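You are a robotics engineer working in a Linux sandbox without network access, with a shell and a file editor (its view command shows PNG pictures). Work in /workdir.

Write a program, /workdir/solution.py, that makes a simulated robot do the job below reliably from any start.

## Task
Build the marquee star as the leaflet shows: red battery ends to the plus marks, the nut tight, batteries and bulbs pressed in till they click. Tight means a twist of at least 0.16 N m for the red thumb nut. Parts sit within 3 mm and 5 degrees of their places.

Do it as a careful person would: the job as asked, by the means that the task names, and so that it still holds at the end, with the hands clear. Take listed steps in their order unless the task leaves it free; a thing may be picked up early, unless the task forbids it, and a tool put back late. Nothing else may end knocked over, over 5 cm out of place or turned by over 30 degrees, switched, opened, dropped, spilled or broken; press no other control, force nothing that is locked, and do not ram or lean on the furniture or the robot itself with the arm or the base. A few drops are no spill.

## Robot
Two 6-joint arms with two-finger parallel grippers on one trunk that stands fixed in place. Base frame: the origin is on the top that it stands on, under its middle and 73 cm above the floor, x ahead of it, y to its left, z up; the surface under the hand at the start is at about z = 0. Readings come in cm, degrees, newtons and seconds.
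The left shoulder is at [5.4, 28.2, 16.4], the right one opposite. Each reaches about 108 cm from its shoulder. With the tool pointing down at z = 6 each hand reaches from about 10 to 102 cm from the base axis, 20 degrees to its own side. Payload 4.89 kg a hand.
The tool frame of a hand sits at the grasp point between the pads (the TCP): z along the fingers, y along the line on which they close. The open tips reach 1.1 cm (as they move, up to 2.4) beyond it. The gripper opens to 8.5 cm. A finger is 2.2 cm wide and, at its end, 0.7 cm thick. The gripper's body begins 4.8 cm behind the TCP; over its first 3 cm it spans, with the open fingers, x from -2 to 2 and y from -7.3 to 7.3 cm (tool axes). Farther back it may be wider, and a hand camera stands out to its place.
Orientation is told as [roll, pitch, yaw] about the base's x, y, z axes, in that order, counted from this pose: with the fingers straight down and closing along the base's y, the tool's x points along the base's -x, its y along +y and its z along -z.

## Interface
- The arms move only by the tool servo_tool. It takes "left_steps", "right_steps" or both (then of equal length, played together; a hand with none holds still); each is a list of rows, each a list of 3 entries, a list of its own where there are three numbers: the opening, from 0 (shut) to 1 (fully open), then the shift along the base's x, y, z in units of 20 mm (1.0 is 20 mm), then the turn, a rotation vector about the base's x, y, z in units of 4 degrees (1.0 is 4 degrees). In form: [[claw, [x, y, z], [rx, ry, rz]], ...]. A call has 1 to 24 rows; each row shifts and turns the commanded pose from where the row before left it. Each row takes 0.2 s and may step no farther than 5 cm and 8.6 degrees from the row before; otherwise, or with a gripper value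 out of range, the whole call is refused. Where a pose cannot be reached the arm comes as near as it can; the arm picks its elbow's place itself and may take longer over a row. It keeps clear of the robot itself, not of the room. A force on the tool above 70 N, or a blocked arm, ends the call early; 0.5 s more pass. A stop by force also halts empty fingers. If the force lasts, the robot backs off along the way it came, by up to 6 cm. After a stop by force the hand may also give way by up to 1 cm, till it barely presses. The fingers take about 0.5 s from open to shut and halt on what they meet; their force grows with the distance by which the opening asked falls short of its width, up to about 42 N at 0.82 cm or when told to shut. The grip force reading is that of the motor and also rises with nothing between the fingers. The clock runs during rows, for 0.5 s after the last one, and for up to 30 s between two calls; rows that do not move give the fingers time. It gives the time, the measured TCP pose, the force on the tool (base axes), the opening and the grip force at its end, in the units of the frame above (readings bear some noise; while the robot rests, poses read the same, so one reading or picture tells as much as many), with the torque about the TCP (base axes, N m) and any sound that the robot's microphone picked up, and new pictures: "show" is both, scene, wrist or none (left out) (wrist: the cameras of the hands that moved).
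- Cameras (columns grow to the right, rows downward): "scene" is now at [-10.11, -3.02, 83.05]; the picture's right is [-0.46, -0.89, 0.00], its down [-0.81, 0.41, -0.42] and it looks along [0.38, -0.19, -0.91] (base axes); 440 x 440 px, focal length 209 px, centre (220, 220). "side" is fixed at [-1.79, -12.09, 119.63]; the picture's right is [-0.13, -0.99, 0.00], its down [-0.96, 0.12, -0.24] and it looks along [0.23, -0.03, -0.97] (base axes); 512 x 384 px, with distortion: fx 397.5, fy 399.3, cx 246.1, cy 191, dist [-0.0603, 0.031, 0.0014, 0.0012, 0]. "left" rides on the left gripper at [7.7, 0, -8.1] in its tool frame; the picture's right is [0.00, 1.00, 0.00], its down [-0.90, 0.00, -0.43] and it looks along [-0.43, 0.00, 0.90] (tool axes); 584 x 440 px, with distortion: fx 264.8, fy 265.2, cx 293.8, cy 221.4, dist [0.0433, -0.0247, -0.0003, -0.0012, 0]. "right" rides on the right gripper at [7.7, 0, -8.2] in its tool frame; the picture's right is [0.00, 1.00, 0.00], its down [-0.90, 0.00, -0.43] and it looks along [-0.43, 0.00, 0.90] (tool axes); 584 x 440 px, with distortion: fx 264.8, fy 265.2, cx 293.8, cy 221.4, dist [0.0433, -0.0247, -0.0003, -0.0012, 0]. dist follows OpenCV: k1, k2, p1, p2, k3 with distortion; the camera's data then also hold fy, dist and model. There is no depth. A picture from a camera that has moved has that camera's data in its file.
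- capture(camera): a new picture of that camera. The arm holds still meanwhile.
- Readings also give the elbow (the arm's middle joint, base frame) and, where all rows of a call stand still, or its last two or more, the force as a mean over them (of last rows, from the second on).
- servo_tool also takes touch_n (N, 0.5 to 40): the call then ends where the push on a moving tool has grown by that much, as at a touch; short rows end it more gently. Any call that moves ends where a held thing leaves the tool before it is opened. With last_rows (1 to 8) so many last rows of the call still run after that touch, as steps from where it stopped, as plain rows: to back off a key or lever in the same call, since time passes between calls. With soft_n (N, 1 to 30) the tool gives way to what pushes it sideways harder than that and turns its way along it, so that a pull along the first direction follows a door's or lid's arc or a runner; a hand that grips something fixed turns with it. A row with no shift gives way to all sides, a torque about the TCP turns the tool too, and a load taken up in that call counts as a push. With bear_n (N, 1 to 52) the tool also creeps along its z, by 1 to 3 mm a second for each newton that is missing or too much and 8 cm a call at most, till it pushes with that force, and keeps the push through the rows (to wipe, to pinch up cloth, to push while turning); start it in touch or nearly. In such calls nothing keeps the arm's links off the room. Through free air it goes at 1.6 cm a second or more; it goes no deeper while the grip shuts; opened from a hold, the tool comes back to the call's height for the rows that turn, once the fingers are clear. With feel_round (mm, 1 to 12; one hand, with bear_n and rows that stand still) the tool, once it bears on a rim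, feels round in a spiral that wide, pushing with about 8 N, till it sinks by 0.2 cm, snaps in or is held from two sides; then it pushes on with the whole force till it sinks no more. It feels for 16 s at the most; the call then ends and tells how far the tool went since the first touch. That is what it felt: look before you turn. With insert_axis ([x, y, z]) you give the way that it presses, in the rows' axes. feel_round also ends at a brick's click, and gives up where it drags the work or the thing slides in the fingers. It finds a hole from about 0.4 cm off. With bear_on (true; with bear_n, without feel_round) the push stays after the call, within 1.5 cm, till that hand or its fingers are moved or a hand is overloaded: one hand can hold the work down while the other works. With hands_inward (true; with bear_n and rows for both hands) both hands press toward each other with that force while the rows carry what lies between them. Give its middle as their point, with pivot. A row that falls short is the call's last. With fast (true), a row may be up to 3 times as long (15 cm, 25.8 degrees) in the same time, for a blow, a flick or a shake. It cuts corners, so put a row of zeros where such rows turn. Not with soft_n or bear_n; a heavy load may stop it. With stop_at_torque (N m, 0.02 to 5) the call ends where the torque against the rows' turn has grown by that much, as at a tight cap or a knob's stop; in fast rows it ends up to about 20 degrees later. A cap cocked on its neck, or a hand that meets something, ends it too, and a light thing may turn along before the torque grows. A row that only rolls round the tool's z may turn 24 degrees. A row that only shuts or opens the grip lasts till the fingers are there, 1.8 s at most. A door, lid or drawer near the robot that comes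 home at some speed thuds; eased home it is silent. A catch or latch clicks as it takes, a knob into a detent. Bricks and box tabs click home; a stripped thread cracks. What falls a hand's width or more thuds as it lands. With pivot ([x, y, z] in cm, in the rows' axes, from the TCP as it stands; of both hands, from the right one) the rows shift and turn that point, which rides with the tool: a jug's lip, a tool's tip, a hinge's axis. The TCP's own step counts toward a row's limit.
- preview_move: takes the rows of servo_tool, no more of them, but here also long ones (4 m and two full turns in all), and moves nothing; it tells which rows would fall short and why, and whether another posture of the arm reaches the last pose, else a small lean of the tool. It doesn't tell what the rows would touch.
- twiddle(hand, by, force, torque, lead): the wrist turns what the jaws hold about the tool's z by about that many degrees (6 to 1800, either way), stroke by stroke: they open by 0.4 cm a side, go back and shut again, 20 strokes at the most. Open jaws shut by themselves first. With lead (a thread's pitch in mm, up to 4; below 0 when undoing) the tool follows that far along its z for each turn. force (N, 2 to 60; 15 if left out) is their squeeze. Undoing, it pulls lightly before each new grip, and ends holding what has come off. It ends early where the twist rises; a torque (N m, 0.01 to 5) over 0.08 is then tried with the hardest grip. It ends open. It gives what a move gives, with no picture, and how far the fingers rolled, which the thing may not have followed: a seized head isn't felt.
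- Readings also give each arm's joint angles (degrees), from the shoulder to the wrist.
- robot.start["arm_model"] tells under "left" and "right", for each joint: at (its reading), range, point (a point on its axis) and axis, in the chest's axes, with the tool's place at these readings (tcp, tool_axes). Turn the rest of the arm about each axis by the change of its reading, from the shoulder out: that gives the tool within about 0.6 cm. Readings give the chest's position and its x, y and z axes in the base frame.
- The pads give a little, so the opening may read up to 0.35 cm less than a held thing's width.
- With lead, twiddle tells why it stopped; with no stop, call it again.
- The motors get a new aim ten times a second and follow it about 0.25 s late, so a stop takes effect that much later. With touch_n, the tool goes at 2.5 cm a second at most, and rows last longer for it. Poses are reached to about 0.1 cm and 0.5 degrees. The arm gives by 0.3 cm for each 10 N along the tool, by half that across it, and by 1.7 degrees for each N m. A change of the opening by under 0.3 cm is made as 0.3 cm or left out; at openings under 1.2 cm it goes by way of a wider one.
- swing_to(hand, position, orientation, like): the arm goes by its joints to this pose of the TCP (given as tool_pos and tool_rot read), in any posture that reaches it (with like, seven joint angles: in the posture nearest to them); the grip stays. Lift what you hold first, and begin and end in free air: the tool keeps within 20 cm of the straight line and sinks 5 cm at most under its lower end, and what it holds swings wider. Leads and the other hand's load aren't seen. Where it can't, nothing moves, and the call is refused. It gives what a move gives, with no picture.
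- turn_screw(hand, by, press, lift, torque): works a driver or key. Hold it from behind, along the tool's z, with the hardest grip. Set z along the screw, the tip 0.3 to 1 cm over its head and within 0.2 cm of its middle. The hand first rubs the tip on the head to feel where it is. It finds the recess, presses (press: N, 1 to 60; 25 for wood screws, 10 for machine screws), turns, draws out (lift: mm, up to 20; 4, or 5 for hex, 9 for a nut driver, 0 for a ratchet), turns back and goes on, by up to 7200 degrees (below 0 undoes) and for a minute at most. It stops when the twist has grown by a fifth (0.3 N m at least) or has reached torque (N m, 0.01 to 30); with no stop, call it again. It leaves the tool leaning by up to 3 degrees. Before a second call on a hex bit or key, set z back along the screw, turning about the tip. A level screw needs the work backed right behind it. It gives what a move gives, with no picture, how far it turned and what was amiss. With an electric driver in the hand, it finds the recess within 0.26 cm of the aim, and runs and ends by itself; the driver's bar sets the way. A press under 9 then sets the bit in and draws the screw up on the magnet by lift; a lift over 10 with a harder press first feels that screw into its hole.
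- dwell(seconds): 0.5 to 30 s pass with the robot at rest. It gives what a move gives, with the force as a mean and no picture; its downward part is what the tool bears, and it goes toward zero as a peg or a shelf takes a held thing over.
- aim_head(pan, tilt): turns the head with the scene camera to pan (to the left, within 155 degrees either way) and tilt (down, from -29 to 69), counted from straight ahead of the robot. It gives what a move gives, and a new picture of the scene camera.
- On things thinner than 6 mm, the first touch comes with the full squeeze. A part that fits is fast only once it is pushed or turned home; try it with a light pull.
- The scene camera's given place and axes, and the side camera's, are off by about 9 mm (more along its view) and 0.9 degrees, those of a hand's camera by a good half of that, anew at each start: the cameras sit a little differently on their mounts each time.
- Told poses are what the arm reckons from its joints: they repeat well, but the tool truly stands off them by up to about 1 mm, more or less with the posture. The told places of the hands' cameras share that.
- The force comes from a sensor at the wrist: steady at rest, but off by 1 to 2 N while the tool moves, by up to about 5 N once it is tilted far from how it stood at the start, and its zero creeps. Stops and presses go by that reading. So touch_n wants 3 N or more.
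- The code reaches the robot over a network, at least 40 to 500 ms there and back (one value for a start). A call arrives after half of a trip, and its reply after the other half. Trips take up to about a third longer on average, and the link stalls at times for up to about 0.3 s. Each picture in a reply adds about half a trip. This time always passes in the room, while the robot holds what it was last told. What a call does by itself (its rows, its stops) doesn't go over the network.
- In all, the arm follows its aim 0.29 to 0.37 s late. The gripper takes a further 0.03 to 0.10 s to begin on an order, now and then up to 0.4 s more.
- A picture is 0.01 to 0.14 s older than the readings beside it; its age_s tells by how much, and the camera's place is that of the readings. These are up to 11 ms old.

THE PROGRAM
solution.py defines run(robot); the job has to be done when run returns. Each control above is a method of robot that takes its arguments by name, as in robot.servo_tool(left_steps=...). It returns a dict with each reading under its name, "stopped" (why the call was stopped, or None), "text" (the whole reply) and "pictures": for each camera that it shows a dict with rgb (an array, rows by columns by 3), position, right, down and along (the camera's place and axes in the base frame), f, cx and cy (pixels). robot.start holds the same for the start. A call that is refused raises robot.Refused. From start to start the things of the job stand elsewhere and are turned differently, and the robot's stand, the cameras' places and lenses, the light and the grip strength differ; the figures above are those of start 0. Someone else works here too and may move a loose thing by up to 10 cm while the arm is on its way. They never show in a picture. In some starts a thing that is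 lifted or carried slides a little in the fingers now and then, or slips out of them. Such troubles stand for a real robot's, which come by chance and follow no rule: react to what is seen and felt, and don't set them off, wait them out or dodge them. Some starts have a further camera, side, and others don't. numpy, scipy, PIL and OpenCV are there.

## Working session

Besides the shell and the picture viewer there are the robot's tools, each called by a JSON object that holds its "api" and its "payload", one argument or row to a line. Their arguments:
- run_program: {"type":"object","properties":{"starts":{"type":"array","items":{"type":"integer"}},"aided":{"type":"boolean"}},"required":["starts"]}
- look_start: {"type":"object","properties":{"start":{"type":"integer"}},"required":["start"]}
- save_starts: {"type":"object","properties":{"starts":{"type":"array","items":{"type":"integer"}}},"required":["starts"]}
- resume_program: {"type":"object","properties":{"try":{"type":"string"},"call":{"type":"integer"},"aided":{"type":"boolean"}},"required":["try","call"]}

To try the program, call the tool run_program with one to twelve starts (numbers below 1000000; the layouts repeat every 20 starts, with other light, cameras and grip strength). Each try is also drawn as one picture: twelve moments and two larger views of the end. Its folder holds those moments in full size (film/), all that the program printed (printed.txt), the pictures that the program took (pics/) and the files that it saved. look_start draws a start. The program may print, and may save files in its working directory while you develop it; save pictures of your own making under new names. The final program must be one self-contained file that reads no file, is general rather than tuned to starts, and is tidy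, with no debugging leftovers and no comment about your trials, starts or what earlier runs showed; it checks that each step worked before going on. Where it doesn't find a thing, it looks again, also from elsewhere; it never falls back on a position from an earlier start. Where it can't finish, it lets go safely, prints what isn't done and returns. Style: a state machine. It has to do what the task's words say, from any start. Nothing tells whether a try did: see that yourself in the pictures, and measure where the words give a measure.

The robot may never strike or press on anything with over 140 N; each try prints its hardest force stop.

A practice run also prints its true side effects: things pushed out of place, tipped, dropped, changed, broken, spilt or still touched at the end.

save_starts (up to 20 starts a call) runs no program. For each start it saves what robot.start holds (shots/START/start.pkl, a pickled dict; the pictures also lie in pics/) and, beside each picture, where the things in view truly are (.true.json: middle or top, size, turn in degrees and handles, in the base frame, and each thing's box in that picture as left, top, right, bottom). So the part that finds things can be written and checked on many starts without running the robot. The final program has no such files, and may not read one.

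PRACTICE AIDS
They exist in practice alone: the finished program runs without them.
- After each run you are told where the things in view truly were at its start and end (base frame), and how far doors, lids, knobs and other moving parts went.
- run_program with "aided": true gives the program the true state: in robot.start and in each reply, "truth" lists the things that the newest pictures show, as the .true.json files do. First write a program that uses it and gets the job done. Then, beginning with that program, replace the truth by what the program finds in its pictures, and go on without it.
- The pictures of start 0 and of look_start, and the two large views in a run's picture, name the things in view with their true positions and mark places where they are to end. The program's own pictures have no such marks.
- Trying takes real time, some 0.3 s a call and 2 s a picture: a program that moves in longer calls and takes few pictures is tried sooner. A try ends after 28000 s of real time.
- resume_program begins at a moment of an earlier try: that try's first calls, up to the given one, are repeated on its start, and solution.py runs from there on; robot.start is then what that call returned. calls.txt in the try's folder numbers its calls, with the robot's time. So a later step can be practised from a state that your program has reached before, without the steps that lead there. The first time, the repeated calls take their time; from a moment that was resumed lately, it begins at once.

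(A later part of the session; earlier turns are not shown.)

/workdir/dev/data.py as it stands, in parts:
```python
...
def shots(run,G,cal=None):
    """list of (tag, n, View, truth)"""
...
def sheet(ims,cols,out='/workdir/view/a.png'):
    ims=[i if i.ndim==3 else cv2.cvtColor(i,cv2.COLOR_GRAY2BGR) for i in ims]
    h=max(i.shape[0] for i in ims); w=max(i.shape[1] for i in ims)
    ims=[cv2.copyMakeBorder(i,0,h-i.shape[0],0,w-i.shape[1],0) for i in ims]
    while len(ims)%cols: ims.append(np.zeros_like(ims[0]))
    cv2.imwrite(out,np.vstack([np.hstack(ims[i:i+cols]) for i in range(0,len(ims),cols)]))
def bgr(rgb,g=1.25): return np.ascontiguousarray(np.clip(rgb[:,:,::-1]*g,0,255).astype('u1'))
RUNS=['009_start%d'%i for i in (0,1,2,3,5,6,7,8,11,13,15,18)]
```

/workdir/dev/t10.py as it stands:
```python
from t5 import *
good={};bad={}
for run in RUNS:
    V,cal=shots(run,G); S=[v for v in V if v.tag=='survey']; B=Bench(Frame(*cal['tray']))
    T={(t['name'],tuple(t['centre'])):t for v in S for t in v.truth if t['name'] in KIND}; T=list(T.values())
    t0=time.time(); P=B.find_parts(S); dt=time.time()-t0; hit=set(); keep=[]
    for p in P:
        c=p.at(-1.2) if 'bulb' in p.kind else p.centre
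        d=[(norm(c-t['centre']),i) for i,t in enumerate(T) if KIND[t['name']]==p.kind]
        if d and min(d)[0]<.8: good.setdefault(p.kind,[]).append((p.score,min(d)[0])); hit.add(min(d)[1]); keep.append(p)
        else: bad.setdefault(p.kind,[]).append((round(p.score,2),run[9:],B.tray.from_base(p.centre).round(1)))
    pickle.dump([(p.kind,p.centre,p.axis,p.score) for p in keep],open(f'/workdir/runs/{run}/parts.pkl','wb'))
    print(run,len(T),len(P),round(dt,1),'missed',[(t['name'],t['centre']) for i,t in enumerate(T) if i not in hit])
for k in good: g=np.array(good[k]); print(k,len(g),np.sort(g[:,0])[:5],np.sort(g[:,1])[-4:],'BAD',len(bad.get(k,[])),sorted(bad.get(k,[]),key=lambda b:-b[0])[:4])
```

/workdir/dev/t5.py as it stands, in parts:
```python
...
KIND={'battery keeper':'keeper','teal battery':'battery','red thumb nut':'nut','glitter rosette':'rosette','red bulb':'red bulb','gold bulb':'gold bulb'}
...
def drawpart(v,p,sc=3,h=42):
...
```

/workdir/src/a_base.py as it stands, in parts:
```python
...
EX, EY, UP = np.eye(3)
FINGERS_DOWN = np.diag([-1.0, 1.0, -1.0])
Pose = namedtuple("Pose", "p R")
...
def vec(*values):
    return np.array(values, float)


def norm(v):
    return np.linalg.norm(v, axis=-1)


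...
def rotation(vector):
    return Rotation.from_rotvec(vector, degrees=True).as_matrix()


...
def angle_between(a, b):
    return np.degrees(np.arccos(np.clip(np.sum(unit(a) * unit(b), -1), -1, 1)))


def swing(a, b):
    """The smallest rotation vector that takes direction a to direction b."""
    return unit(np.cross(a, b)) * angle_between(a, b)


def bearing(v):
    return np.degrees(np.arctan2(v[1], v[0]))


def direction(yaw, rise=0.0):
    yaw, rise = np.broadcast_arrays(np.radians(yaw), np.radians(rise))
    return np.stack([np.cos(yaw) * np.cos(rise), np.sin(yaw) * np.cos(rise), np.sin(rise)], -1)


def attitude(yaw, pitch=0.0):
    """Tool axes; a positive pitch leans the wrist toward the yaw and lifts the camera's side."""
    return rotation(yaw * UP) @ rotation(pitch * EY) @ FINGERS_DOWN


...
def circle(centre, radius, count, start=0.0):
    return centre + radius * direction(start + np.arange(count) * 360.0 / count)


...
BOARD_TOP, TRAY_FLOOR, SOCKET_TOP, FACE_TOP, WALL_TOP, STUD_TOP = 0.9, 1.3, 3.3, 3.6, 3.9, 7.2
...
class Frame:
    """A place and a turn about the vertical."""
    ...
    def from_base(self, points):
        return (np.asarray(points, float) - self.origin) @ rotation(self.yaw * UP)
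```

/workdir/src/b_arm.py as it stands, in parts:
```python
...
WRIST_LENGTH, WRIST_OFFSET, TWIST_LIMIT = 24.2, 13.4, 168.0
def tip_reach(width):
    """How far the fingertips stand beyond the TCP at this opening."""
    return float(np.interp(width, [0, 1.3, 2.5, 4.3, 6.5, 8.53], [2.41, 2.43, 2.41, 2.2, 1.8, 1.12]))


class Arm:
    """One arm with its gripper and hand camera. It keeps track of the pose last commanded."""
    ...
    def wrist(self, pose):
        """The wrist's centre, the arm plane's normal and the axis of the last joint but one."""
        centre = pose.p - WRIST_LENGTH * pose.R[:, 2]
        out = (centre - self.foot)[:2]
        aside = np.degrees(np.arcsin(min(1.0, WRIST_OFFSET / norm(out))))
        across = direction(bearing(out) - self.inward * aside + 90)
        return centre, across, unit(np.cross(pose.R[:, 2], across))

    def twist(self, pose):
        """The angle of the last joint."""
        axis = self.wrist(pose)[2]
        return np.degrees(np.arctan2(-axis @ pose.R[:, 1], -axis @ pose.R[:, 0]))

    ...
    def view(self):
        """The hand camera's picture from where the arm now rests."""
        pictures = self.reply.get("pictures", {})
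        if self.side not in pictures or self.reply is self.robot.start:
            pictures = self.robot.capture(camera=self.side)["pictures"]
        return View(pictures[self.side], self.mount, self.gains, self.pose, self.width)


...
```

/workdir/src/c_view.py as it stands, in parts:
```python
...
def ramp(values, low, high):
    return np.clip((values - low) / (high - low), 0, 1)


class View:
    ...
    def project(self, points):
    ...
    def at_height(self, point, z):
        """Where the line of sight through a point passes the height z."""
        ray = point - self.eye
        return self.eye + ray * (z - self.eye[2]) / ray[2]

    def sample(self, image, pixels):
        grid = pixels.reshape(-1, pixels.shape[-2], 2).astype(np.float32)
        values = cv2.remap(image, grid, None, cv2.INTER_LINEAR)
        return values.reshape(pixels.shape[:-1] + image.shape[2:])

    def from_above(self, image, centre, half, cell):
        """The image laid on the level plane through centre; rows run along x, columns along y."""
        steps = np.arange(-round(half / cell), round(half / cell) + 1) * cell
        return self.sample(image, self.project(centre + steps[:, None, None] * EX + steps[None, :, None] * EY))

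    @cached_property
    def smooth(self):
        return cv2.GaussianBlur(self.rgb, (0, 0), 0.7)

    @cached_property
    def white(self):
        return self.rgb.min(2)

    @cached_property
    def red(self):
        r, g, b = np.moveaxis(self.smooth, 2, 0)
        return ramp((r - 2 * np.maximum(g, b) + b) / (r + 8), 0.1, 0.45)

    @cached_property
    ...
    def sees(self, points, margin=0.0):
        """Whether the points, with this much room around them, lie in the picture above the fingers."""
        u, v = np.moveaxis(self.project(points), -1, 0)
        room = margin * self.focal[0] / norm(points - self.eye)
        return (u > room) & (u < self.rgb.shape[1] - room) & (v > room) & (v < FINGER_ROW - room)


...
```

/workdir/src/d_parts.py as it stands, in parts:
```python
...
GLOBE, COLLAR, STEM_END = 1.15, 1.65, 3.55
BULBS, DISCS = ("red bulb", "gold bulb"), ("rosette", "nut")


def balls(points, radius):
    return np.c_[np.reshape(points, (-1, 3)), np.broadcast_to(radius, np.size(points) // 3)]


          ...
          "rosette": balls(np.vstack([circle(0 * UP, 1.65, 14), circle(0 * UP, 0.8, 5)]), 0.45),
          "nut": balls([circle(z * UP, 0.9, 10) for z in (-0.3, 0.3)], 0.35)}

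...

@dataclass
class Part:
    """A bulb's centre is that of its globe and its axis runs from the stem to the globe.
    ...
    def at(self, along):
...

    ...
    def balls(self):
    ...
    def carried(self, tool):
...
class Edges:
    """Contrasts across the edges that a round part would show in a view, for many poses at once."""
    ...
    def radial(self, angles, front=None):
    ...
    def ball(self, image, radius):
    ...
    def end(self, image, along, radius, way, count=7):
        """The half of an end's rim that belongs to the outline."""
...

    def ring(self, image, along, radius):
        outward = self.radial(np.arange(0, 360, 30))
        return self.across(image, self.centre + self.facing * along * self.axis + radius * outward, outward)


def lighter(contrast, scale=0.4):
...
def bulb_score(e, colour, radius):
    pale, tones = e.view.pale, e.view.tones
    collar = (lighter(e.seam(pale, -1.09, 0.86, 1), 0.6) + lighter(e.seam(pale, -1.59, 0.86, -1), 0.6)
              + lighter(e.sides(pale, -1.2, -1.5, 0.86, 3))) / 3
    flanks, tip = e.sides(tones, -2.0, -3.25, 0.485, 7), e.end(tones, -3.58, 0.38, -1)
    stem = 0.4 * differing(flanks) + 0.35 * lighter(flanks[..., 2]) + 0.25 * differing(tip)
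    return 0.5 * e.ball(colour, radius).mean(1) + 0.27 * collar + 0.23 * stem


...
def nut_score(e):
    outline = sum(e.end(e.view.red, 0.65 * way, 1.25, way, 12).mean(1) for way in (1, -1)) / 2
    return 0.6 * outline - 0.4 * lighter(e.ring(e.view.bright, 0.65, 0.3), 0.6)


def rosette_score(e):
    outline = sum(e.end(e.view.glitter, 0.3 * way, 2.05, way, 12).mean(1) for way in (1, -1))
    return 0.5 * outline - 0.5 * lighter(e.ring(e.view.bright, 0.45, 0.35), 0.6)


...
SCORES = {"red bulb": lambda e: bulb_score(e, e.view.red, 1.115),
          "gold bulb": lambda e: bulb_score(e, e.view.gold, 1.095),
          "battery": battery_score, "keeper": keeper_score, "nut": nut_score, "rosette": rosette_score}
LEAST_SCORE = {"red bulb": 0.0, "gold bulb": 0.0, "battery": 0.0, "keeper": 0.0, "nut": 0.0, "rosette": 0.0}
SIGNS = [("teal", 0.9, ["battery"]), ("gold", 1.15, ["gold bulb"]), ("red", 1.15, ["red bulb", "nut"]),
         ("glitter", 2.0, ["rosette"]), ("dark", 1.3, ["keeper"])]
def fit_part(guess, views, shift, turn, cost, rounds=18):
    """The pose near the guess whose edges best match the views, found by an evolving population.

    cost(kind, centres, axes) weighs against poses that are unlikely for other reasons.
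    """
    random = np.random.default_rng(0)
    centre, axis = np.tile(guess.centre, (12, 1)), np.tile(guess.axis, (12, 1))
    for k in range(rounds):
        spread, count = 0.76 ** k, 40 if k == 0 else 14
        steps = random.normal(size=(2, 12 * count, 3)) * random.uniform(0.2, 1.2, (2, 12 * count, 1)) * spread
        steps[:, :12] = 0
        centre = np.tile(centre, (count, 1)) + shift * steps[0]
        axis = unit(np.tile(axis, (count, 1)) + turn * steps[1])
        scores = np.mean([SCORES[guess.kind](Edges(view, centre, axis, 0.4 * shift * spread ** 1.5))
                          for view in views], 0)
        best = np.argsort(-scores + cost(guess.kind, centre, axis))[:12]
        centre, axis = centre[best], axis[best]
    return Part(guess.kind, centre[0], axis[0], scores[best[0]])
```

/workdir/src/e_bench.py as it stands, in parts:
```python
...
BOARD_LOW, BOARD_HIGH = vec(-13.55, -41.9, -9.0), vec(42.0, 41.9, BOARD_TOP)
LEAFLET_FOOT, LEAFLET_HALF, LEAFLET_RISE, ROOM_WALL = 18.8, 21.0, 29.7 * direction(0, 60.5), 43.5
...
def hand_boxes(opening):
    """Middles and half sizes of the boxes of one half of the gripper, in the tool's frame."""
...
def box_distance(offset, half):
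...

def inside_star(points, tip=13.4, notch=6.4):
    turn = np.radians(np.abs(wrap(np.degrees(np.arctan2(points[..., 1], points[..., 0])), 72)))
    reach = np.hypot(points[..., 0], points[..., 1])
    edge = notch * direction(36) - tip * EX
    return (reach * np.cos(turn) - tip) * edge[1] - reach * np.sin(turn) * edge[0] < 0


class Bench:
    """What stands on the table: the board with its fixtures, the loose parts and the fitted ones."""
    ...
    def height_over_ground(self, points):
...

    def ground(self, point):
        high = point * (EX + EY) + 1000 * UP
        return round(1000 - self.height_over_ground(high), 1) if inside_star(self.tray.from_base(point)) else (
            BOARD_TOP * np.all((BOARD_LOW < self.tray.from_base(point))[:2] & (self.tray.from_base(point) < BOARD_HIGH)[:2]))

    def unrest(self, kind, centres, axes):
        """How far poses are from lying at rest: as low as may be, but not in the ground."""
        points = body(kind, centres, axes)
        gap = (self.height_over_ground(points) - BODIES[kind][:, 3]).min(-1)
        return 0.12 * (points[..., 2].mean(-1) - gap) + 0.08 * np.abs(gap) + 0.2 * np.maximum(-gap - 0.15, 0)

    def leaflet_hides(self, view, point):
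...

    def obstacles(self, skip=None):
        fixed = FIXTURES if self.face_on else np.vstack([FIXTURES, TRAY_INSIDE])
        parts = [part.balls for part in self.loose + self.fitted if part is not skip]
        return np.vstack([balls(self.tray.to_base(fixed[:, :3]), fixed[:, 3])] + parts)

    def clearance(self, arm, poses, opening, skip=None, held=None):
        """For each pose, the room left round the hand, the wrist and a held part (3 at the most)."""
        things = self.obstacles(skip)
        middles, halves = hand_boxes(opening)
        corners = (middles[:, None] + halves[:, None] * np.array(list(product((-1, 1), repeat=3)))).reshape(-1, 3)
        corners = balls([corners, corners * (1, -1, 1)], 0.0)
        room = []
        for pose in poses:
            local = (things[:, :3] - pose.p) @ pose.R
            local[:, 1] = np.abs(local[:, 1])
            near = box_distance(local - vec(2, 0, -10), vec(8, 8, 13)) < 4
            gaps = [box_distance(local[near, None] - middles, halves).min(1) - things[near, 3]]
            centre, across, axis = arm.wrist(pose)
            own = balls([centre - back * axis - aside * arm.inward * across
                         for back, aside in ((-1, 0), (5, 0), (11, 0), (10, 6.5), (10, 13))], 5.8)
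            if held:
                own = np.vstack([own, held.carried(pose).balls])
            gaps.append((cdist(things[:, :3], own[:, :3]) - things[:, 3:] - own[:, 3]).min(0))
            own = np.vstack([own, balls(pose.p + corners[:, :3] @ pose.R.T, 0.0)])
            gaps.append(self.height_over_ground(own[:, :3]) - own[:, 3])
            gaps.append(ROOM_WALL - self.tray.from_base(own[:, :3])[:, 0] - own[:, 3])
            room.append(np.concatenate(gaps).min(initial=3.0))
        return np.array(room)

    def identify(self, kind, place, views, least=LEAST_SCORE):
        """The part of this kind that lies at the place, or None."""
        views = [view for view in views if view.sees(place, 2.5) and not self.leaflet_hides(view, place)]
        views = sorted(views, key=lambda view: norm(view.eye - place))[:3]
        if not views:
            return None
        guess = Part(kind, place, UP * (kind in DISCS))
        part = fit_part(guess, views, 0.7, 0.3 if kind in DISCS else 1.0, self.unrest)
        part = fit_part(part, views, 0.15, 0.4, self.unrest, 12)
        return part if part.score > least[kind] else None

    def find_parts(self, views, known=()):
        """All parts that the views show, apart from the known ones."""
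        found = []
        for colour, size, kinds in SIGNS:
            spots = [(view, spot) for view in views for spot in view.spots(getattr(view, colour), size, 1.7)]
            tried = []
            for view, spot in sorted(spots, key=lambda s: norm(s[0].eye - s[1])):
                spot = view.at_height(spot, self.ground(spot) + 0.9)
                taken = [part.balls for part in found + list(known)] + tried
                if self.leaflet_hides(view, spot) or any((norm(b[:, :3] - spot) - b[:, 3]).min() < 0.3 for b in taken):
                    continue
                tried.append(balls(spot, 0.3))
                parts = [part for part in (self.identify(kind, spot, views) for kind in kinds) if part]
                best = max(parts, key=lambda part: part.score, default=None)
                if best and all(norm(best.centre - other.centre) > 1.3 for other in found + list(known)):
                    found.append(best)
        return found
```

```bash
cd /workdir; python - <<'EOF'
s=open('src/d_parts.py').read()
s=s.replace('''    def ring(self, image, along, radius):''','''    def filled(self, image, along, radius):
        """The image's mean on a ring on the end that faces the eye, or round the line of sight."""
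        if along:
            points = self.facing * along * self.axis + radius * self.radial(np.arange(0, 360, 30))
        else:
            points = radius * self.radial(np.linspace(-135, 135, 10), np.cross(self.sight, self.side))
        return self.view.sample(image, self.view.project(self.centre + points)).mean(1)

    def ring(self, image, along, radius):''')
s=s.replace("    return 0.5 * e.ball(colour, radius).mean(1) + 0.27 * collar + 0.23 * stem","    return (0.5 * e.ball(colour, radius).mean(1) + 0.27 * collar + 0.23 * stem) * ramp(e.filled(colour, 0, 0.8), -0.2, 0.8)")
s=s.replace("    return 0.6 * outline - 0.4 * lighter(e.ring(e.view.bright, 0.65, 0.3), 0.6)","    hole = -lighter(e.ring(e.view.bright, 0.65, 0.3), 0.6)\n    return (0.6 * outline + 0.4 * hole) * ramp(e.filled(e.view.red, 0.65, 0.75), -0.2, 0.8)")
s=s.replace("    return 0.5 * outline - 0.5 * lighter(e.ring(e.view.bright, 0.45, 0.35), 0.6)","    hole = -lighter(e.ring(e.view.bright, 0.45, 0.35), 0.6)\n    return (0.5 * outline + 0.5 * hole) * ramp(e.filled(e.view.beige, 0.45, 1.2), -0.2, 0.7)")
s=s.replace('LEAST_SCORE = {"red bulb": 0.0, "gold bulb": 0.0, "battery": 0.0, "keeper": 0.0, "nut": 0.0, "rosette": 0.0}','LEAST_SCORE = {"red bulb": 0.3, "gold bulb": 0.3, "battery": 0.3, "keeper": 0.3, "nut": 0.3, "rosette": 0.3}')
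open('src/d_parts.py','w').write(s)
s=open('src/e_bench.py').read()
s=s.replace('''        guess = Part(kind, place, UP * (kind in DISCS))
        part = fit_part(guess, views, 0.7, 0.3 if kind in DISCS else 1.0, self.unrest)
        part = fit_part(part, views, 0.15, 0.4, self.unrest, 12)
''','''        axis, turn = (UP, 0.3) if kind in DISCS else (0 * UP, 1.0)
        first = fit_part(Part(kind, place, axis), views, 0.7, turn, self.unrest, 14)
        second = fit_part(Part(kind, first.centre, axis), views, 0.12 if kind in BULBS else 0.5, turn, self.unrest, 14)
        part = fit_part(max(first, second, key=lambda p: p.score), views, 0.15, 0.25, self.unrest, 14)
''')
open('src/e_bench.py','w').write(s)
EOF
cd dev; python t10.py; cat > t11.py <<'EOF'
from t5 import *
ims=[];items=[]
for run in RUNS:
    V,cal=shots(run,G); B=Bench(Frame(*cal['tray']))
    for t in sorted({v.tag for v in V if v.tag.startswith('close')}):
        S=[v for v in V if v.tag==t]
        c=np.mean([v.eye+19*(v.tool.R@np.array([-np.sin(np.radians(12)),0,np.cos(np.radians(12))])) for v in S],0)
        T=min([x for x in S[0].truth if x['name'] in KIND],key=lambda x:norm(x['centre']-c)); k=KIND[T['name']]; C=np.array(T['centre'])
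        if k in DISCS and T['tilt']==0:
            items.append((fit_part(Part(k,C,UP),S,.2,0,B.unrest),S,T))
        if (k=='nut' and T['tilt']>0) or (k=='battery' and run[9:] in('5',)):
            p=B.identify(k,C,S); print(T,B.tray.from_base(C),p); ims+=[drawpart(v,p,4,28 if k=='nut' else 40) for v in S]
def scan(name,k,f,vals):
    print(name,' '.join(f'{x:.2f}:{np.mean([f(Edges(v,p.centre[None],p.axis[None],0),x)[0] for p,S,T in items for v in S if p.kind==k]):.2f}' for x in vals))
scan('ros','rosette',lambda e,x:sum(e.end(e.view.glitter,.3*w,x,w,12).mean(1) for w in(1,-1)),np.arange(1.8,2.3,.05))
scan('roshole','rosette',lambda e,x:-lighter(e.ring(e.view.bright,.45,x),.6),np.arange(.25,.45,.025))
scan('nut','nut',lambda e,x:sum(e.end(e.view.red,.65*w,x,w,12).mean(1) for w in(1,-1))/2,np.arange(1.1,1.4,.025))
scan('nuthole','nut',lambda e,x:-lighter(e.ring(e.view.bright,.65,x),.6),np.arange(.2,.4,.025))
print([(p.kind[0],(p.centre-T['centre']).round(2)[2]) for p,S,T in items])
sheet(ims,4)
EOF
python t11.py
```

```text
009_start0 15 30 8.9 missed []
009_start1 15 32 8.7 missed []
009_start2 15 30 6.9 missed [('gold bulb', [30.3, -6.2, 1.8])]
009_start3 15 29 7.3 missed []
009_start5 15 22 12.2 missed []
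009_start6 15 27 6.9 missed []
009_start7 15 30 8.1 missed [('glitter rosette', [45.9, 28.6, 0.5])]
009_start8 15 25 6.8 missed [('teal battery', [14.9, 2.9, 1.6])]
009_start11 15 28 8.4 missed []
009_start13 15 32 11.3 missed []
009_start15 15 30 8.7 missed []
009_start18 15 31 8.6 missed []
battery 23 [0.62 0.63 0.63 0.66 0.66] [0.17 0.17 0.21 0.25] BAD 1 [(np.float32(0.37), '8', array([-13.2,  36.5,   1.6]))]
gold bulb 59 [0.43 0.48 0.5  0.5  0.51] [0.24 0.29 0.31 0.46] BAD 1 [(np.float32(0.47), '2', array([-1.8, 26.1,  2.2]))]
red bulb 60 [0.63 0.64 0.66 0.67 0.67] [0.25 0.26 0.26 0.29] BAD 37 [(np.float32(0.52), '18', array([-6.3, -7.8,  2.1])), (np.float32(0.48), '3', array([-8. , -8. ,  2.4])), (np.float32(0.48), '5', array([12.7, -0.1,  2.4])), (np.float32(0.47), '2', array([12.7, -1.1,  2.1]))]
nut 12 [0.68 0.68 0.71 0.75 0.77] [0.17 0.2  0.21 0.35] BAD 91 [(np.float32(0.61), '3', array([-8.4,  2.3,  2.2])), (np.float32(0.6), '7', array([ 0.1, -9.2,  2.2])), (np.float32(0.6), '13', array([ 0. , -9.2,  2.1])), (np.float32(0.6), '15', array([ 0.3, -9.4,  2.2]))]
rosette 11 [0.67 0.69 0.8  0.84 0.88] [0.17 0.19 0.2  0.25] BAD 4 [(np.float32(0.84), '7', array([13. , 50.2,  2. ])), (np.float32(0.58), '7', array([-31.1,  66.4,   1.4])), (np.float32(0.41), '13', array([-27.4,  64.3,   1. ])), (np.float32(0.38), '13', array([-25.9, -13.3,   1.1]))]
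keeper 12 [0.55 0.59 0.59 0.6  0.61] [0.3  0.35 0.36 0.47] BAD 35 [(np.float32(0.41), '1', array([11.4, -0.2,  2.1])), (np.float32(0.4), '13', array([11.3, -0.2,  2.1])), (np.float32(0.4), '15', array([11.3, -0.2,  2.1])), (np.float32(0.39), '7', array([11.3, -0.4,  1.9]))]
{'name': 'teal battery', 'centre': [15.0, 0.2, 0.7], 'size': [5.0, 1.4, 1.4], 'yaw': 57.0, 'tilt': 19, 'foot_top_z': [-0.2, 1.6]} [-18.01  12.21   0.78] Part(kind='battery', centre=array([14.84,  0.13,  0.57]), axis=array([0.54, 0.84, 0.01]), score=np.float32(0.63188773))
{'name': 'teal battery', 'centre': [18.5, 17.9, 1.3], 'size': [5.0, 1.4, 1.4], 'yaw': 164.0, 'tilt': 21, 'foot_top_z': [-0.2, 2.8]} [-14.52  29.92   1.38] Part(kind='battery', centre=array([18.5 , 17.83,  1.27]), axis=array([-0.93,  0.26, -0.24]), score=np.float32(0.6959401))
{'name': 'red thumb nut', 'centre': [30.6, 20.9, 0.9], 'size': [2.5, 2.5, 1.3], 'yaw': 102.0, 'tilt': 24, 'foot_top_z': [-0.3, 2.1]} [-2.51 42.73  0.96] Part(kind='nut', centre=array([30.61, 21.22,  0.85]), axis=array([-0.  ,  0.12,  0.99]), score=np.float32(0.7279182))
{'name': 'red thumb nut', 'centre': [18.9, -4.3, 1.0], 'size': [2.5, 2.5, 1.3], 'yaw': -71.0, 'tilt': 42, 'foot_top_z': [-0.5, 2.6]} [-14.39  22.78   0.93] Part(kind='nut', centre=array([18.95, -4.39,  1.05]), axis=array([-0.64, -0.04,  0.77]), score=np.float32(0.62927276))
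ros 1.80:0.10 1.85:0.13 1.90:0.19 1.95:0.31 2.00:0.46 2.05:0.61 2.10:0.69 2.15:0.69 2.20:0.58 2.25:0.41
roshole 0.25:0.69 0.28:0.78 0.30:0.83 0.33:0.85 0.35:0.84 0.38:0.80 0.40:0.72 0.43:0.61
nut 1.10:0.29 1.12:0.39 1.15:0.49 1.17:0.59 1.20:0.66 1.22:0.69 1.25:0.67 1.27:0.58 1.30:0.47 1.32:0.34 1.35:0.22 1.37:0.12
nuthole 0.20:0.82 0.23:0.87 0.25:0.90 0.28:0.91 0.30:0.90 0.32:0.88 0.35:0.82 0.38:0.73
[('n', np.float64(-0.07)), ('r', np.float64(0.06)), ('r', np.float64(0.14)), ('n', np.float64(0.01)), ('n', np.float64(-0.01)), ('r', np.float64(0.06)), ('r', np.float64(-0.04)), ('n', np.float64(-0.04)), ('n', np.float64(0.05)), ('r', np.float64(0.07)), ('n', np.float64(0.01)), ('r', np.float64(0.16)), ('n', np.float64(0.03)), ('r', np.float64(0.23)), ('n', np.float64(-0.04)), ('r', np.float64(0.18)), ('r', np.float64(0.19)), ('r', np.float64(0.05)), ('n', np.float64(0.07)), ('r', np.float64(0.03)), ('n', np.float64(-0.01)), ('r', np.float64(0.12))]
```

View /workdir/view/a.png

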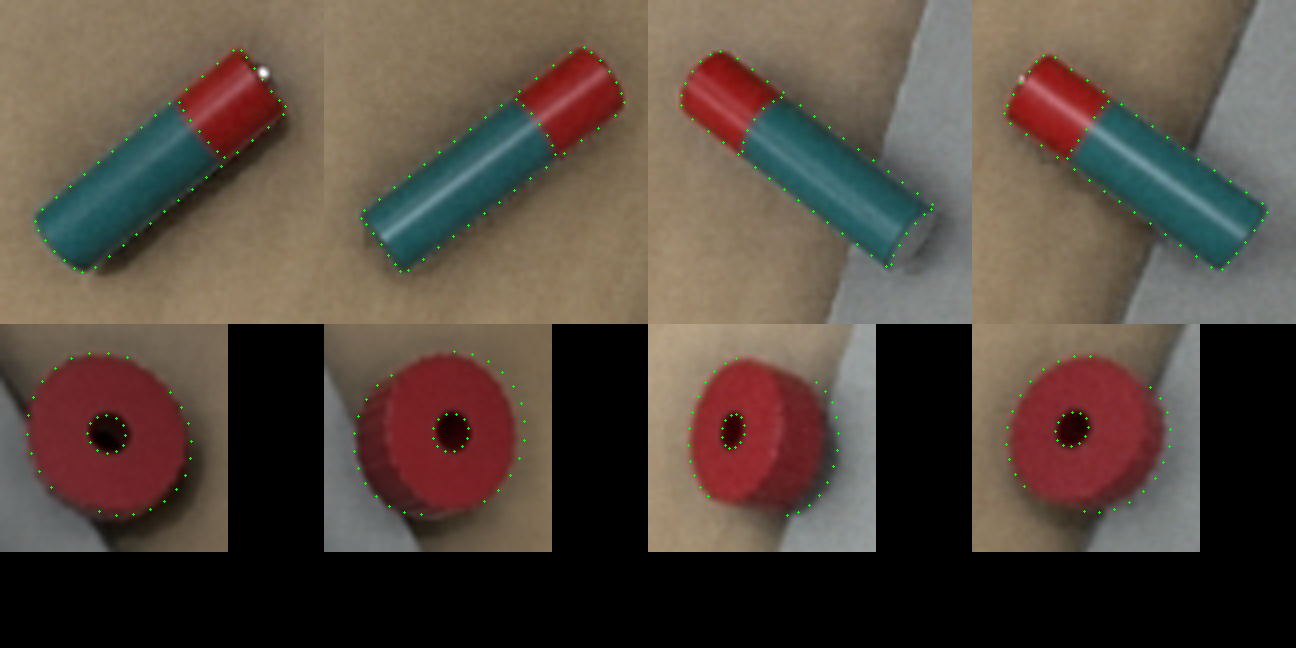

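```bash
cd /workdir/dev; cat > t12.py <<'EOF'
from t5 import *
ims=[]
for run,tag,ax in(('009_start11','close3',direction(90,66)),('009_start18','close0',direction(180,48))):
    V,cal=shots(run,G); B=Bench(Frame(*cal['tray'])); S=[v for v in V if v.tag==tag]
    C=np.array([t for t in S[0].truth if 'nut' in t['name']][0]['centre'])
    for t0 in (-.65,-.55,-.45,-.35,-.25,-.15):
        def sc(e): return .3*e.end(e.view.red,.65,1.23,1,12).mean(1)+.3*e.end(e.view.red,t0,1.23,-1,12).mean(1)-.4*lighter(e.ring(e.view.bright,.65,.28),.6)
        SCORES['nut']=sc
        p=fit_part(Part('nut',C,ax),S,.2,.2,lambda *a:0); print(t0,p.centre-C,round(angle_between(p.axis,UP)),round(p.score,3))
    ims+=[cv2.resize(bgr(cv2.getRectSubPix(v.rgb,(50,50),tuple(map(float,v.project(C)))),1.6),None,fx=6,fy=6,interpolation=cv2.INTER_CUBIC) for v in S]
for run,k,C in(('009_start2','gold bulb',vec(31.4,-5.9,2.1)),('009_start8','battery',vec(14.9,2.9,1.6))):
    V,cal=shots(run,G); B=Bench(Frame(*cal['tray'])); S=[v for v in V if v.tag=='survey' and v.sees(C,2.5)]
    p=B.identify(k,C,S); print(p,len(S)); ims+=[drawpart(v,p,4,37) for v in S]
sheet(ims,4)
EOF
python t12.py
```

```text
-0.65 [ 0.02  0.29 -0.03] 10 0.763
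-0.55 [ 0.02  0.28 -0.07] 12 0.782
-0.45 [ 0.01  0.23 -0.03] 22 0.82
-0.35 [ 0.01  0.22 -0.04] 23 0.85
-0.25 [ 0.02  0.21 -0.05] 23 0.861
-0.15 [ 0.02  0.19 -0.06] 22 0.848
-0.65 [ 0.03 -0.09  0.01] 39 0.677
-0.55 [ 0.03 -0.09  0.07] 43 0.753
-0.45 [ 0.04 -0.09  0.07] 43 0.82
-0.35 [ 0.06 -0.09  0.08] 41 0.844
-0.25 [ 0.08 -0.09  0.08] 39 0.825
-0.15 [ 0.09 -0.09  0.08] 37 0.779
Part(kind='gold bulb', centre=array([31.38, -5.98,  2.24]), axis=array([ 0.14, -0.98,  0.15]), score=np.float32(0.4744963)) 2
Part(kind='battery', centre=array([15.  ,  2.95,  1.59]), axis=array([-0.04, -1.  ,  0.01]), score=np.float32(0.7246472)) 2
```

View /workdir/view/a.png

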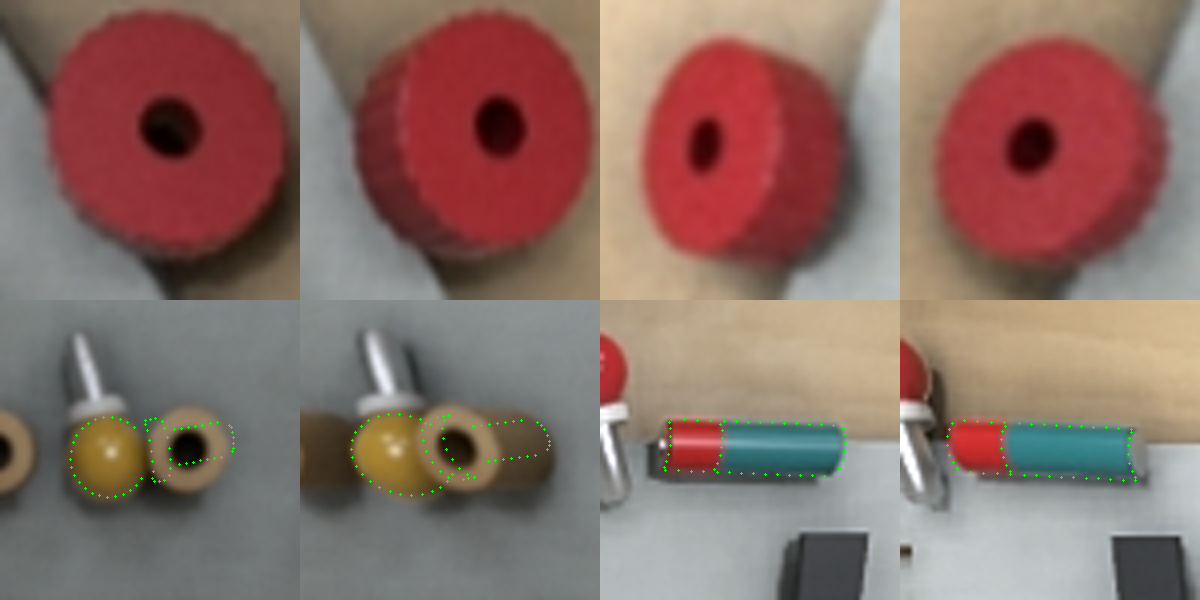

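```bash
cd /workdir; python - <<'EOF'
s=open('src/d_parts.py').read()
a=s.index('    def filled(self'); b=s.index('    def ring(self')
s=s[:a]+'''    def mean(self, image, offsets):
        return self.view.sample(image, self.view.project(self.centre + offsets)).mean(1)

    def on_ball(self, image, radius):
        return self.mean(image, radius * self.radial(np.linspace(-135, 135, 10), np.cross(self.sight, self.side)))

    def on_band(self, image, along, radius):
        return self.mean(image, along * self.axis + radius * self.radial(np.linspace(-50, 50, 6)))

    def on_end(self, image, along, radius):
        return self.mean(image, self.facing * along * self.axis + radius * self.radial(np.arange(0, 360, 30)))

'''+s[b:]
s=s.replace("ramp(e.filled(colour, 0, 0.8), -0.2, 0.8)","ramp(e.on_ball(colour, 0.8), -0.2, 0.8)").replace("e.filled(","e.on_end(")
s=s.replace("    return (0.5 * e.ball(","    neutral = ramp(e.on_band(e.view.bright - pale, -1.36, 0.86), 0.45, 0.15)\n    return (0.5 * e.ball(").replace("0.27 * collar + 0.23 * stem)","neutral * (0.27 * collar + 0.23 * stem))")
s=s.replace("e.view.bright - pale","e.view.tint")
s=s.replace("sum(e.end(e.view.red, 0.65 * way, 1.25, way, 12).mean(1) for way in (1, -1)) / 2","sum(e.end(e.view.red, along, 1.23, way, 12).mean(1) for along, way in ((0.65, 1), (-0.3, -1))) / 2")
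s=s.replace("e.ring(e.view.bright, 0.65, 0.3)","e.ring(e.view.bright, 0.65, 0.28)").replace("0.3 * way, 2.05, way","0.3 * way, 2.12, way").replace("0.45, 0.35)","0.45, 0.335)")
s=s.replace("40 if k == 0 else 14","100 if k == 0 else 14").replace("0.4 * shift * spread ** 1.5","0.5 * shift * spread ** 1.5")
s=s.replace('"nut": balls([circle(z * UP, 0.9, 10) for z in (-0.3, 0.3)], 0.35)','"nut": balls([circle(z * UP, r, 10) for z, r in ((-0.3, 0.55), (0.0, 0.9), (0.3, 0.9))], 0.35)')
open('src/d_parts.py','w').write(s)
s=open('src/c_view.py').read()
s=s.replace('''    @cached_property
    def beige(self):''','''    @cached_property
    def tint(self):
        return self.bright - self.pale

    @cached_property
    def beige(self):''')
open('src/c_view.py','w').write(s)
EOF
cd dev; python t10.py;  python t5.py | tail -14
```

```text
009_start0 15 30 11.7 missed []
009_start1 15 31 13.2 missed []
009_start2 15 28 9.4 missed []
009_start3 15 28 9.9 missed []
009_start5 15 30 16.9 missed []
009_start6 15 27 10.0 missed []
009_start7 15 32 11.3 missed [('glitter rosette', [45.9, 28.6, 0.5])]
009_start8 15 28 9.0 missed []
009_start11 15 31 10.8 missed []
009_start13 15 33 13.5 missed []
009_start15 15 31 10.8 missed []
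009_start18 15 31 9.9 missed []
battery 24 [0.62 0.63 0.63 0.66 0.66] [0.18 0.19 0.23 0.25] BAD 0 []
gold bulb 60 [0.44 0.46 0.48 0.5  0.5 ] [0.25 0.29 0.31 0.45] BAD 0 []
red bulb 60 [0.63 0.63 0.64 0.66 0.67] [0.25 0.26 0.26 0.29] BAD 12 [(np.float32(0.48), '0', array([ 4.1, -9.3,  3.4])), (np.float32(0.48), '8', array([ 6. , -4.6,  2. ])), (np.float32(0.41), '3', array([ 6.1, -4.2,  2.4])), (np.float32(0.41), '6', array([-6.6,  7. ,  2.4]))]
nut 12 [0.81 0.83 0.83 0.87 0.88] [0.15 0.16 0.17 0.25] BAD 130 [(np.float32(0.56), '7', array([ 4.8, -9.7,  2. ])), (np.float32(0.56), '15', array([ 2.1, 10.7,  2.5])), (np.float32(0.56), '15', array([ 4.8, -9.2,  2. ])), (np.float32(0.55), '7', array([  4.4, -13.4,   1.8]))]
rosette 11 [0.76 0.81 0.81 0.86 0.9 ] [0.18 0.19 0.19 0.22] BAD 4 [(np.float32(0.96), '7', array([13. , 50.3,  2.1])), (np.float32(0.47), '7', array([-31.6,  66.2,   0.8])), (np.float32(0.46), '13', array([-28.2,  64. ,   1. ])), (np.float32(0.38), '13', array([-25.9, -13.2,   1.1]))]
keeper 12 [0.55 0.58 0.59 0.59 0.63] [0.31 0.36 0.38 0.66] BAD 35 [(np.float32(0.39), '2', array([-7.2, -7.7,  1.4])), (np.float32(0.39), '6', array([-7. , -7.9,  1.5])), (np.float32(0.38), '8', array([11.7, -0.8,  1.8])), (np.float32(0.36), '7', array([-23.3,  59.2,   0.2]))]
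009_start7 close4 nut [0.1  0.03 0.1 ] 10 0 0.81
009_start7 close6 battery [ 0.07 -0.03  0.02] 100 17 0.68
009_start7 close7 rosette [0.05 0.15 0.21] 5 0 0.78
009_start8 close5 nut [ 0.11 -0.04  0.05] 6 0 0.88
009_start8 close7 rosette [0.14 0.01 0.11] 6 0 0.96
009_start11 close0 battery [-0.02  0.05 -0.05] 89 11 0.69
009_start11 close2 battery [-0.    0.08 -0.01] 89 11 0.72
009_start13 close0 battery [ 0.03  0.11 -0.08] 71 16 0.66
009_start15 close7 nut [0.08 0.12 0.07] 6 0 0.86
gold bulb 30 med [-0.01 -0.   -0.   -0.02  0.66  0.25] sd [0.04 0.04 0.05 1.53 0.08 0.01] minscore 0.44
battery 24 med [ 0.01 -0.01 -0.02  0.65  0.68  0.16] sd [0.05 0.06 0.05 6.7  0.04 0.01] minscore 0.61
red bulb 18 med [-0.03  0.01  0.04 -0.15  0.68  0.25] sd [0.05 0.05 0.05 0.69 0.05 0.01] minscore 0.6
nut 12 med [ 0.   -0.01  0.07  3.    0.85  0.17] sd [0.03 0.03 0.06 3.93 0.02 0.  ] minscore 0.81
rosette 12 med [0.02 0.   0.08 2.79 0.79 0.15] sd [0.03 0.03 0.08 2.58 0.07 0.01] minscore 0.71
```

```bash
cd /workdir; python - <<'EOF'
s=open('src/d_parts.py').read()
s=s.replace('{"red bulb": 0.3, "gold bulb": 0.3, "battery": 0.3, "keeper": 0.3, "nut": 0.3, "rosette": 0.3}','{"red bulb": 0.53, "gold bulb": 0.34, "battery": 0.48, "keeper": 0.46, "nut": 0.64, "rosette": 0.56}')
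s=s.replace("@dataclass\nclass Part","@dataclass(eq=False)\nclass Part")
s=s.replace('''BULBS, DISCS = ("red bulb", "gold bulb"), ("rosette", "nut")
''','''BULBS, DISCS = ("red bulb", "gold bulb"), ("rosette", "nut")
WIDTHS = {"red bulb": 2.3, "gold bulb": 2.3, "battery": 1.4, "keeper": 1.8, "rosette": 4.2, "nut": 2.5, "face": 2.8}
''')
open('src/d_parts.py','w').write(s)

s=open('src/e_bench.py').read()
a=s.index('    def ground(self'); b=s.index('    def unrest')
s=s[:a]+'''    def ground(self, point):
        local = self.tray.from_base(point)
        if inside_star(local):
            return FACE_TOP if self.face_on else TRAY_FLOOR
        return BOARD_TOP if np.all((BOARD_LOW < local)[:2] & (local < BOARD_HIGH)[:2]) else 0.0

'''+s[b:]
a=s.index('    def clearance(self'); b=s.index('    def identify')
s=s[:a]+'''    def clearance(self, arm, poses, opening, skip=None, held=None):
        """For each pose, the room left round the hand, the wrist and a held part (3 at the most).

        Room under the fingertips counts threefold, since heights are known best.
        """
        things = self.obstacles(skip)
        middles, halves = hand_boxes(opening)
        corners = (middles[:, None] + halves[:, None] * np.array(list(product((-1, 1), repeat=3)))).reshape(-1, 3)
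        corners = np.vstack([corners, corners * (1, -1, 1)])
        room = []
        for pose in poses:
            centre, across, axis = arm.wrist(pose)
            own = balls([centre - back * axis - aside * arm.inward * across
                         for back, aside in ((-1, 0), (5, 0), (11, 0), (10, 6.5), (10, 13))], 5.8)
            if held:
                own = np.vstack([own, held.carried(pose).balls])
            gaps = [hand_gap(pose, opening, things),
                    (cdist(things[:, :3], own[:, :3]) - things[:, 3:] - own[:, 3]).min()]
            own = np.vstack([own, balls(pose.p + corners @ pose.R.T, 0.0)])
            gaps.append(3 * (self.height_over_ground(own[:, :3]) - own[:, 3]).min())
            gaps.append((ROOM_WALL - self.tray.from_base(own[:, :3])[:, 0] - own[:, 3]).min())
            room.append(min(gaps))
        return np.array(room)

'''+s[b:]
s=s.replace('''def inside_star(''','''def hand_gap(pose, opening, things):
    """The least distance between the gripper and a set of balls (3 at the most)."""
    middles, halves = hand_boxes(opening)
    local = (things[:, :3] - pose.p) @ pose.R
    local[:, 1] = np.abs(local[:, 1])
    near = box_distance(local - vec(2, 0, -10), vec(8, 8, 13)) < 4
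    return (box_distance(local[near, None] - middles, halves).min(1) - things[near, 3]).min(initial=3.0)


def inside_star(''')
s=s.replace('''        axis, turn = (UP, 0.3) if kind in DISCS else (0 * UP, 1.0)
''','''
        def unrest(*pose):
            return self.unrest(*pose) * (3 if len(views) == 1 else 1)

        axis, turn = (UP, 0.3) if kind in DISCS else (0 * UP, 1.0)
''').replace("turn, self.unrest, 14","turn, unrest, 14").replace("0.25, self.unrest, 14","0.25, unrest, 14")
s=s.replace("def identify(self, kind, place, views, least=LEAST_SCORE):","def identify(self, kind, place, views):").replace("least[kind]","LEAST_SCORE[kind]")
s=s.replace('''        views = [view for view in views if view.sees(place, 2.5) and not self.leaflet_hides(view, place)]
        views = sorted(views, key=lambda view: norm(view.eye - place))[:3]
''','''        views = sorted(self.showing(place, views), key=lambda view: norm(view.eye - place))[:3]
''')
s=s.replace('''    def obstacles(self''','''    def showing(self, place, views):
        return [view for view in views if view.sees(place, 2.5) and not self.leaflet_hides(view, place)]

    def obstacles(self''')
a=s.index('    def find_parts')
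s=s[:a]+'''    def update(self, views, wanted=lambda place: True):
        """Brings the list of loose parts up to date, at the wanted places that the views show."""
        self.loose = [part for part in self.loose if not (wanted(part.centre) and self.showing(part.centre, views))]
        for colour, size, kinds in SIGNS:
            spots = [(view, spot) for view in views for spot in view.spots(getattr(view, colour), size, 1.7)]
            tried = []
            for view, spot in sorted(spots, key=lambda s: norm(s[0].eye - s[1])):
                spot = view.at_height(spot, self.ground(spot) + 0.9)
                known = self.loose + self.fitted
                if (not wanted(spot) or self.leaflet_hides(view, spot)
                        or any((norm(b[:, :3] - spot) - b[:, 3]).min() < 0.3 for b in [p.balls for p in known] + tried)):
                    continue
                tried.append(balls(spot, 0.3))
                parts = [part for part in (self.identify(kind, spot, views) for kind in kinds) if part]
                best = max(parts, key=lambda part: part.score, default=None)
                if best and all(norm(best.centre - other.centre) > 1.3 for other in known):
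                    self.loose.append(best)


'''
open('src/e_bench.py','w').write(s)
EOF
cat > src/f_grasp.py <<'EOF'
# ---------------------------------------------------------------- grasps

Grasp = namedtuple("Grasp", "pose opening cost")


def holding(point, R, width, aside, height):
    """The tool pose that has the point between the pads, aside from their middle and this far over the tips."""
    return Pose(point - R @ vec(aside, 0, tip_reach(width) - height), R)


def heading_and_rise(axis):
    return bearing(axis), 90 - angle_between(axis, UP)


def fitting_holds(part):
    """Tool poses, with their costs, from which the part can go straight to its place."""
    (heading, rise), width = heading_and_rise(part.axis), WIDTHS[part.kind]
    if part.kind in BULBS:
        for slant, turn in product((28, 32, 36), (0, -7, 7)):
            if 20 < 90 - rise - slant < 53:
                R = attitude(heading + turn, 90 - rise - slant)
                yield holding(part.centre, R, width, -0.4, 0.6), abs(slant - 30) / 50 + abs(turn) / 70
    elif part.kind == "battery":
        for way, end in product((1, -1), (1, -1)):
            R = attitude(heading + 90 * (1 - way), way * (12 * end - rise))
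            yield holding(part.at(1.55 * end), R, width, 0.6 * way * -end * 0, 0.4), abs(12 * end - rise) / 100
    elif part.kind == "keeper":
        for turn in (0, 180):
            yield holding(part.centre, attitude(heading + turn), width, 0, 0.12 if part.centre[2] < 1.5 else 0.4), 0
    elif angle_between(part.axis, UP) < 13:
        for yaw in range(0, 360, 10):
            yield holding(part.centre, attitude(yaw), width, 0, {"nut": 0.35, "rosette": 0.3}[part.kind]), 0


def any_holds(part):
    """Tool poses, with their costs, that will do for taking the part to a clear place."""
    (heading, rise), width = heading_and_rise(part.axis), WIDTHS[part.kind]
    leans = [rotation(lean) for lean in np.vstack([0 * UP, circle(0 * UP, 18, 4, heading)])]
    if part.kind in BULBS:
        spots = product([0], range(0, 360, 15), (-0.6, 0, 0.6), [0.6])
    elif part.kind in DISCS:
        spots = product([0], range(0, 360, 10) if rise > 77 else (0, 180), (-0.4, 0, 0.4), [0.3])
    else:
        spots = product((-2, -1, 0, 1, 2), (0, 180), [0], [0.45 if part.kind == "battery" else 0.12])
    for (along, turn, aside, height), (k, lean) in product(spots, enumerate(leans)):
        pose = holding(part.at(along), lean @ attitude(heading + turn), width, aside, height)
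        if part.kind not in BULBS or hand_gap(pose, width, part.balls) > -0.02:
            if k == 0 or part.kind in BULBS + ("battery",) or abs(pose.R[2, 1]) < 0.1:
                yield pose, 0.15 * (k > 0) + abs(aside) / 5 + abs(along) / 30


def seat_poses(held, goal):
    """Tool poses that put the held part at the goal."""
    if goal.kind in BULBS + DISCS:
        upright = rotation(swing(FINGERS_DOWN @ held.axis, UP)) @ FINGERS_DOWN
        attitudes = [rotation(yaw * UP) @ upright for yaw in range(0, 360, 15)]
    else:
        attitudes = []
        for axis in [goal.axis] + [-goal.axis] * (goal.kind == "keeper"):
            R = attitude(bearing(axis) - bearing(FINGERS_DOWN @ held.axis))
            attitudes.append(rotation(swing(R @ held.axis, axis)) @ R)
    return [Pose(goal.centre - R @ held.centre, R) for R in attitudes]


EOF
sed -i 's/0.6 \* way \* -end \* 0, 0.4)/0, 0.4)/' src/f_grasp.py
cat > dev/t13.py <<'EOF'
from t5 import *
exec(open('/workdir/src/f_grasp.py').read(),G); globals().update(G)
st=pickle.load(open('/workdir/shots/0/start.pkl','rb'))
class Rb: start=st
arm=Arm(Rb,'left'); nd=0;n=0
for run in RUNS:
    cal=pickle.load(open(f'/workdir/runs/{run}/cal.pkl','rb')); B=Bench(Frame(*cal['tray']))
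    B.loose=[Part(*p) for p in pickle.load(open(f'/workdir/runs/{run}/parts.pkl','rb'))]
    out=[];t0=time.time()
    for p in B.loose:
        def best(H):
            P=[h[0] for h in H if abs(arm.twist(h[0]))<TWIST_LIMIT]
            return B.clearance(arm,P,WIDTHS[p.kind]+.5,p).max() if P else -9
        d=best(fitting_holds(p)); n+=1
        if d<.15:
            a=best(any_holds(p)); nd+=1
            out.append(f"{p.kind[:4]}({d:.1f},{a:.2f}){'!!'+str(B.tray.from_base(p.centre).round(1)) if a<.15 else ''}")
    print(run[9:],round(time.time()-t0,1),' '.join(out))
print(nd,n)
EOF
cd dev; python t13.py
```

```text
0 0.4 gold(-0.1,0.67) red (-9.0,2.20) red (-0.3,0.38)
1 0.5 gold(-0.7,0.08)!![-2.5 19.9  2.2] gold(-9.0,1.52) red (-9.0,2.36) red (-1.3,1.15)
2 0.5 batt(0.1,0.58) batt(-0.6,0.74) gold(-1.0,-0.74)!![-1.8 26.1  2.1] gold(-9.0,1.80) red (-4.4,1.81) red (-0.5,0.43)
3 0.5 gold(-0.5,0.30) gold(-9.0,1.78) gold(-3.3,1.47) red (0.0,1.17)
5 0.3 gold(0.1,1.74) red (-0.5,0.06)!![ 4.2 36.5  2.3] keep(-0.1,1.04)
6 0.6 gold(-0.5,0.65) gold(-1.3,1.26) gold(-9.0,0.49) red (-0.1,0.27) red (-0.3,0.33)
7 0.7 gold(-0.3,-0.07)!![ 1.  16.4  2.2] gold(-0.7,1.18) gold(-1.1,-0.67)!![-3.3 32.   2.2] gold(-9.0,0.78) red (-1.1,0.23) red (-0.1,0.24)
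8 0.6 batt(0.1,0.28) gold(-0.3,0.80) gold(-1.1,-0.01)!![-15.3  17.8   1.1] gold(-9.0,1.81) red (-3.1,1.37) red (-9.0,1.47)
11 0.4 gold(-0.5,0.85) gold(-9.0,2.08) nut(-9.0,0.99) red (-0.0,0.40)
13 0.8 gold(-9.0,1.89) gold(-9.0,1.87) gold(-1.4,1.77) gold(-1.6,0.15)!![-14.7  26.2   1.2] red (-0.1,0.51) red (0.0,0.52) red (-0.0,0.60)
15 0.7 gold(-0.3,0.70) gold(-9.0,1.17) gold(-9.0,1.89) red (-9.0,2.11) red (0.1,2.01) red (-0.2,0.08)!![ 0.9 29.7  2.1]
18 0.5 gold(-9.0,0.72) gold(0.0,0.47) nut(-9.0,1.14) red (-0.7,-0.44)!![ 0.5 27.7  2.1] red (-0.7,0.61)
59 179
```

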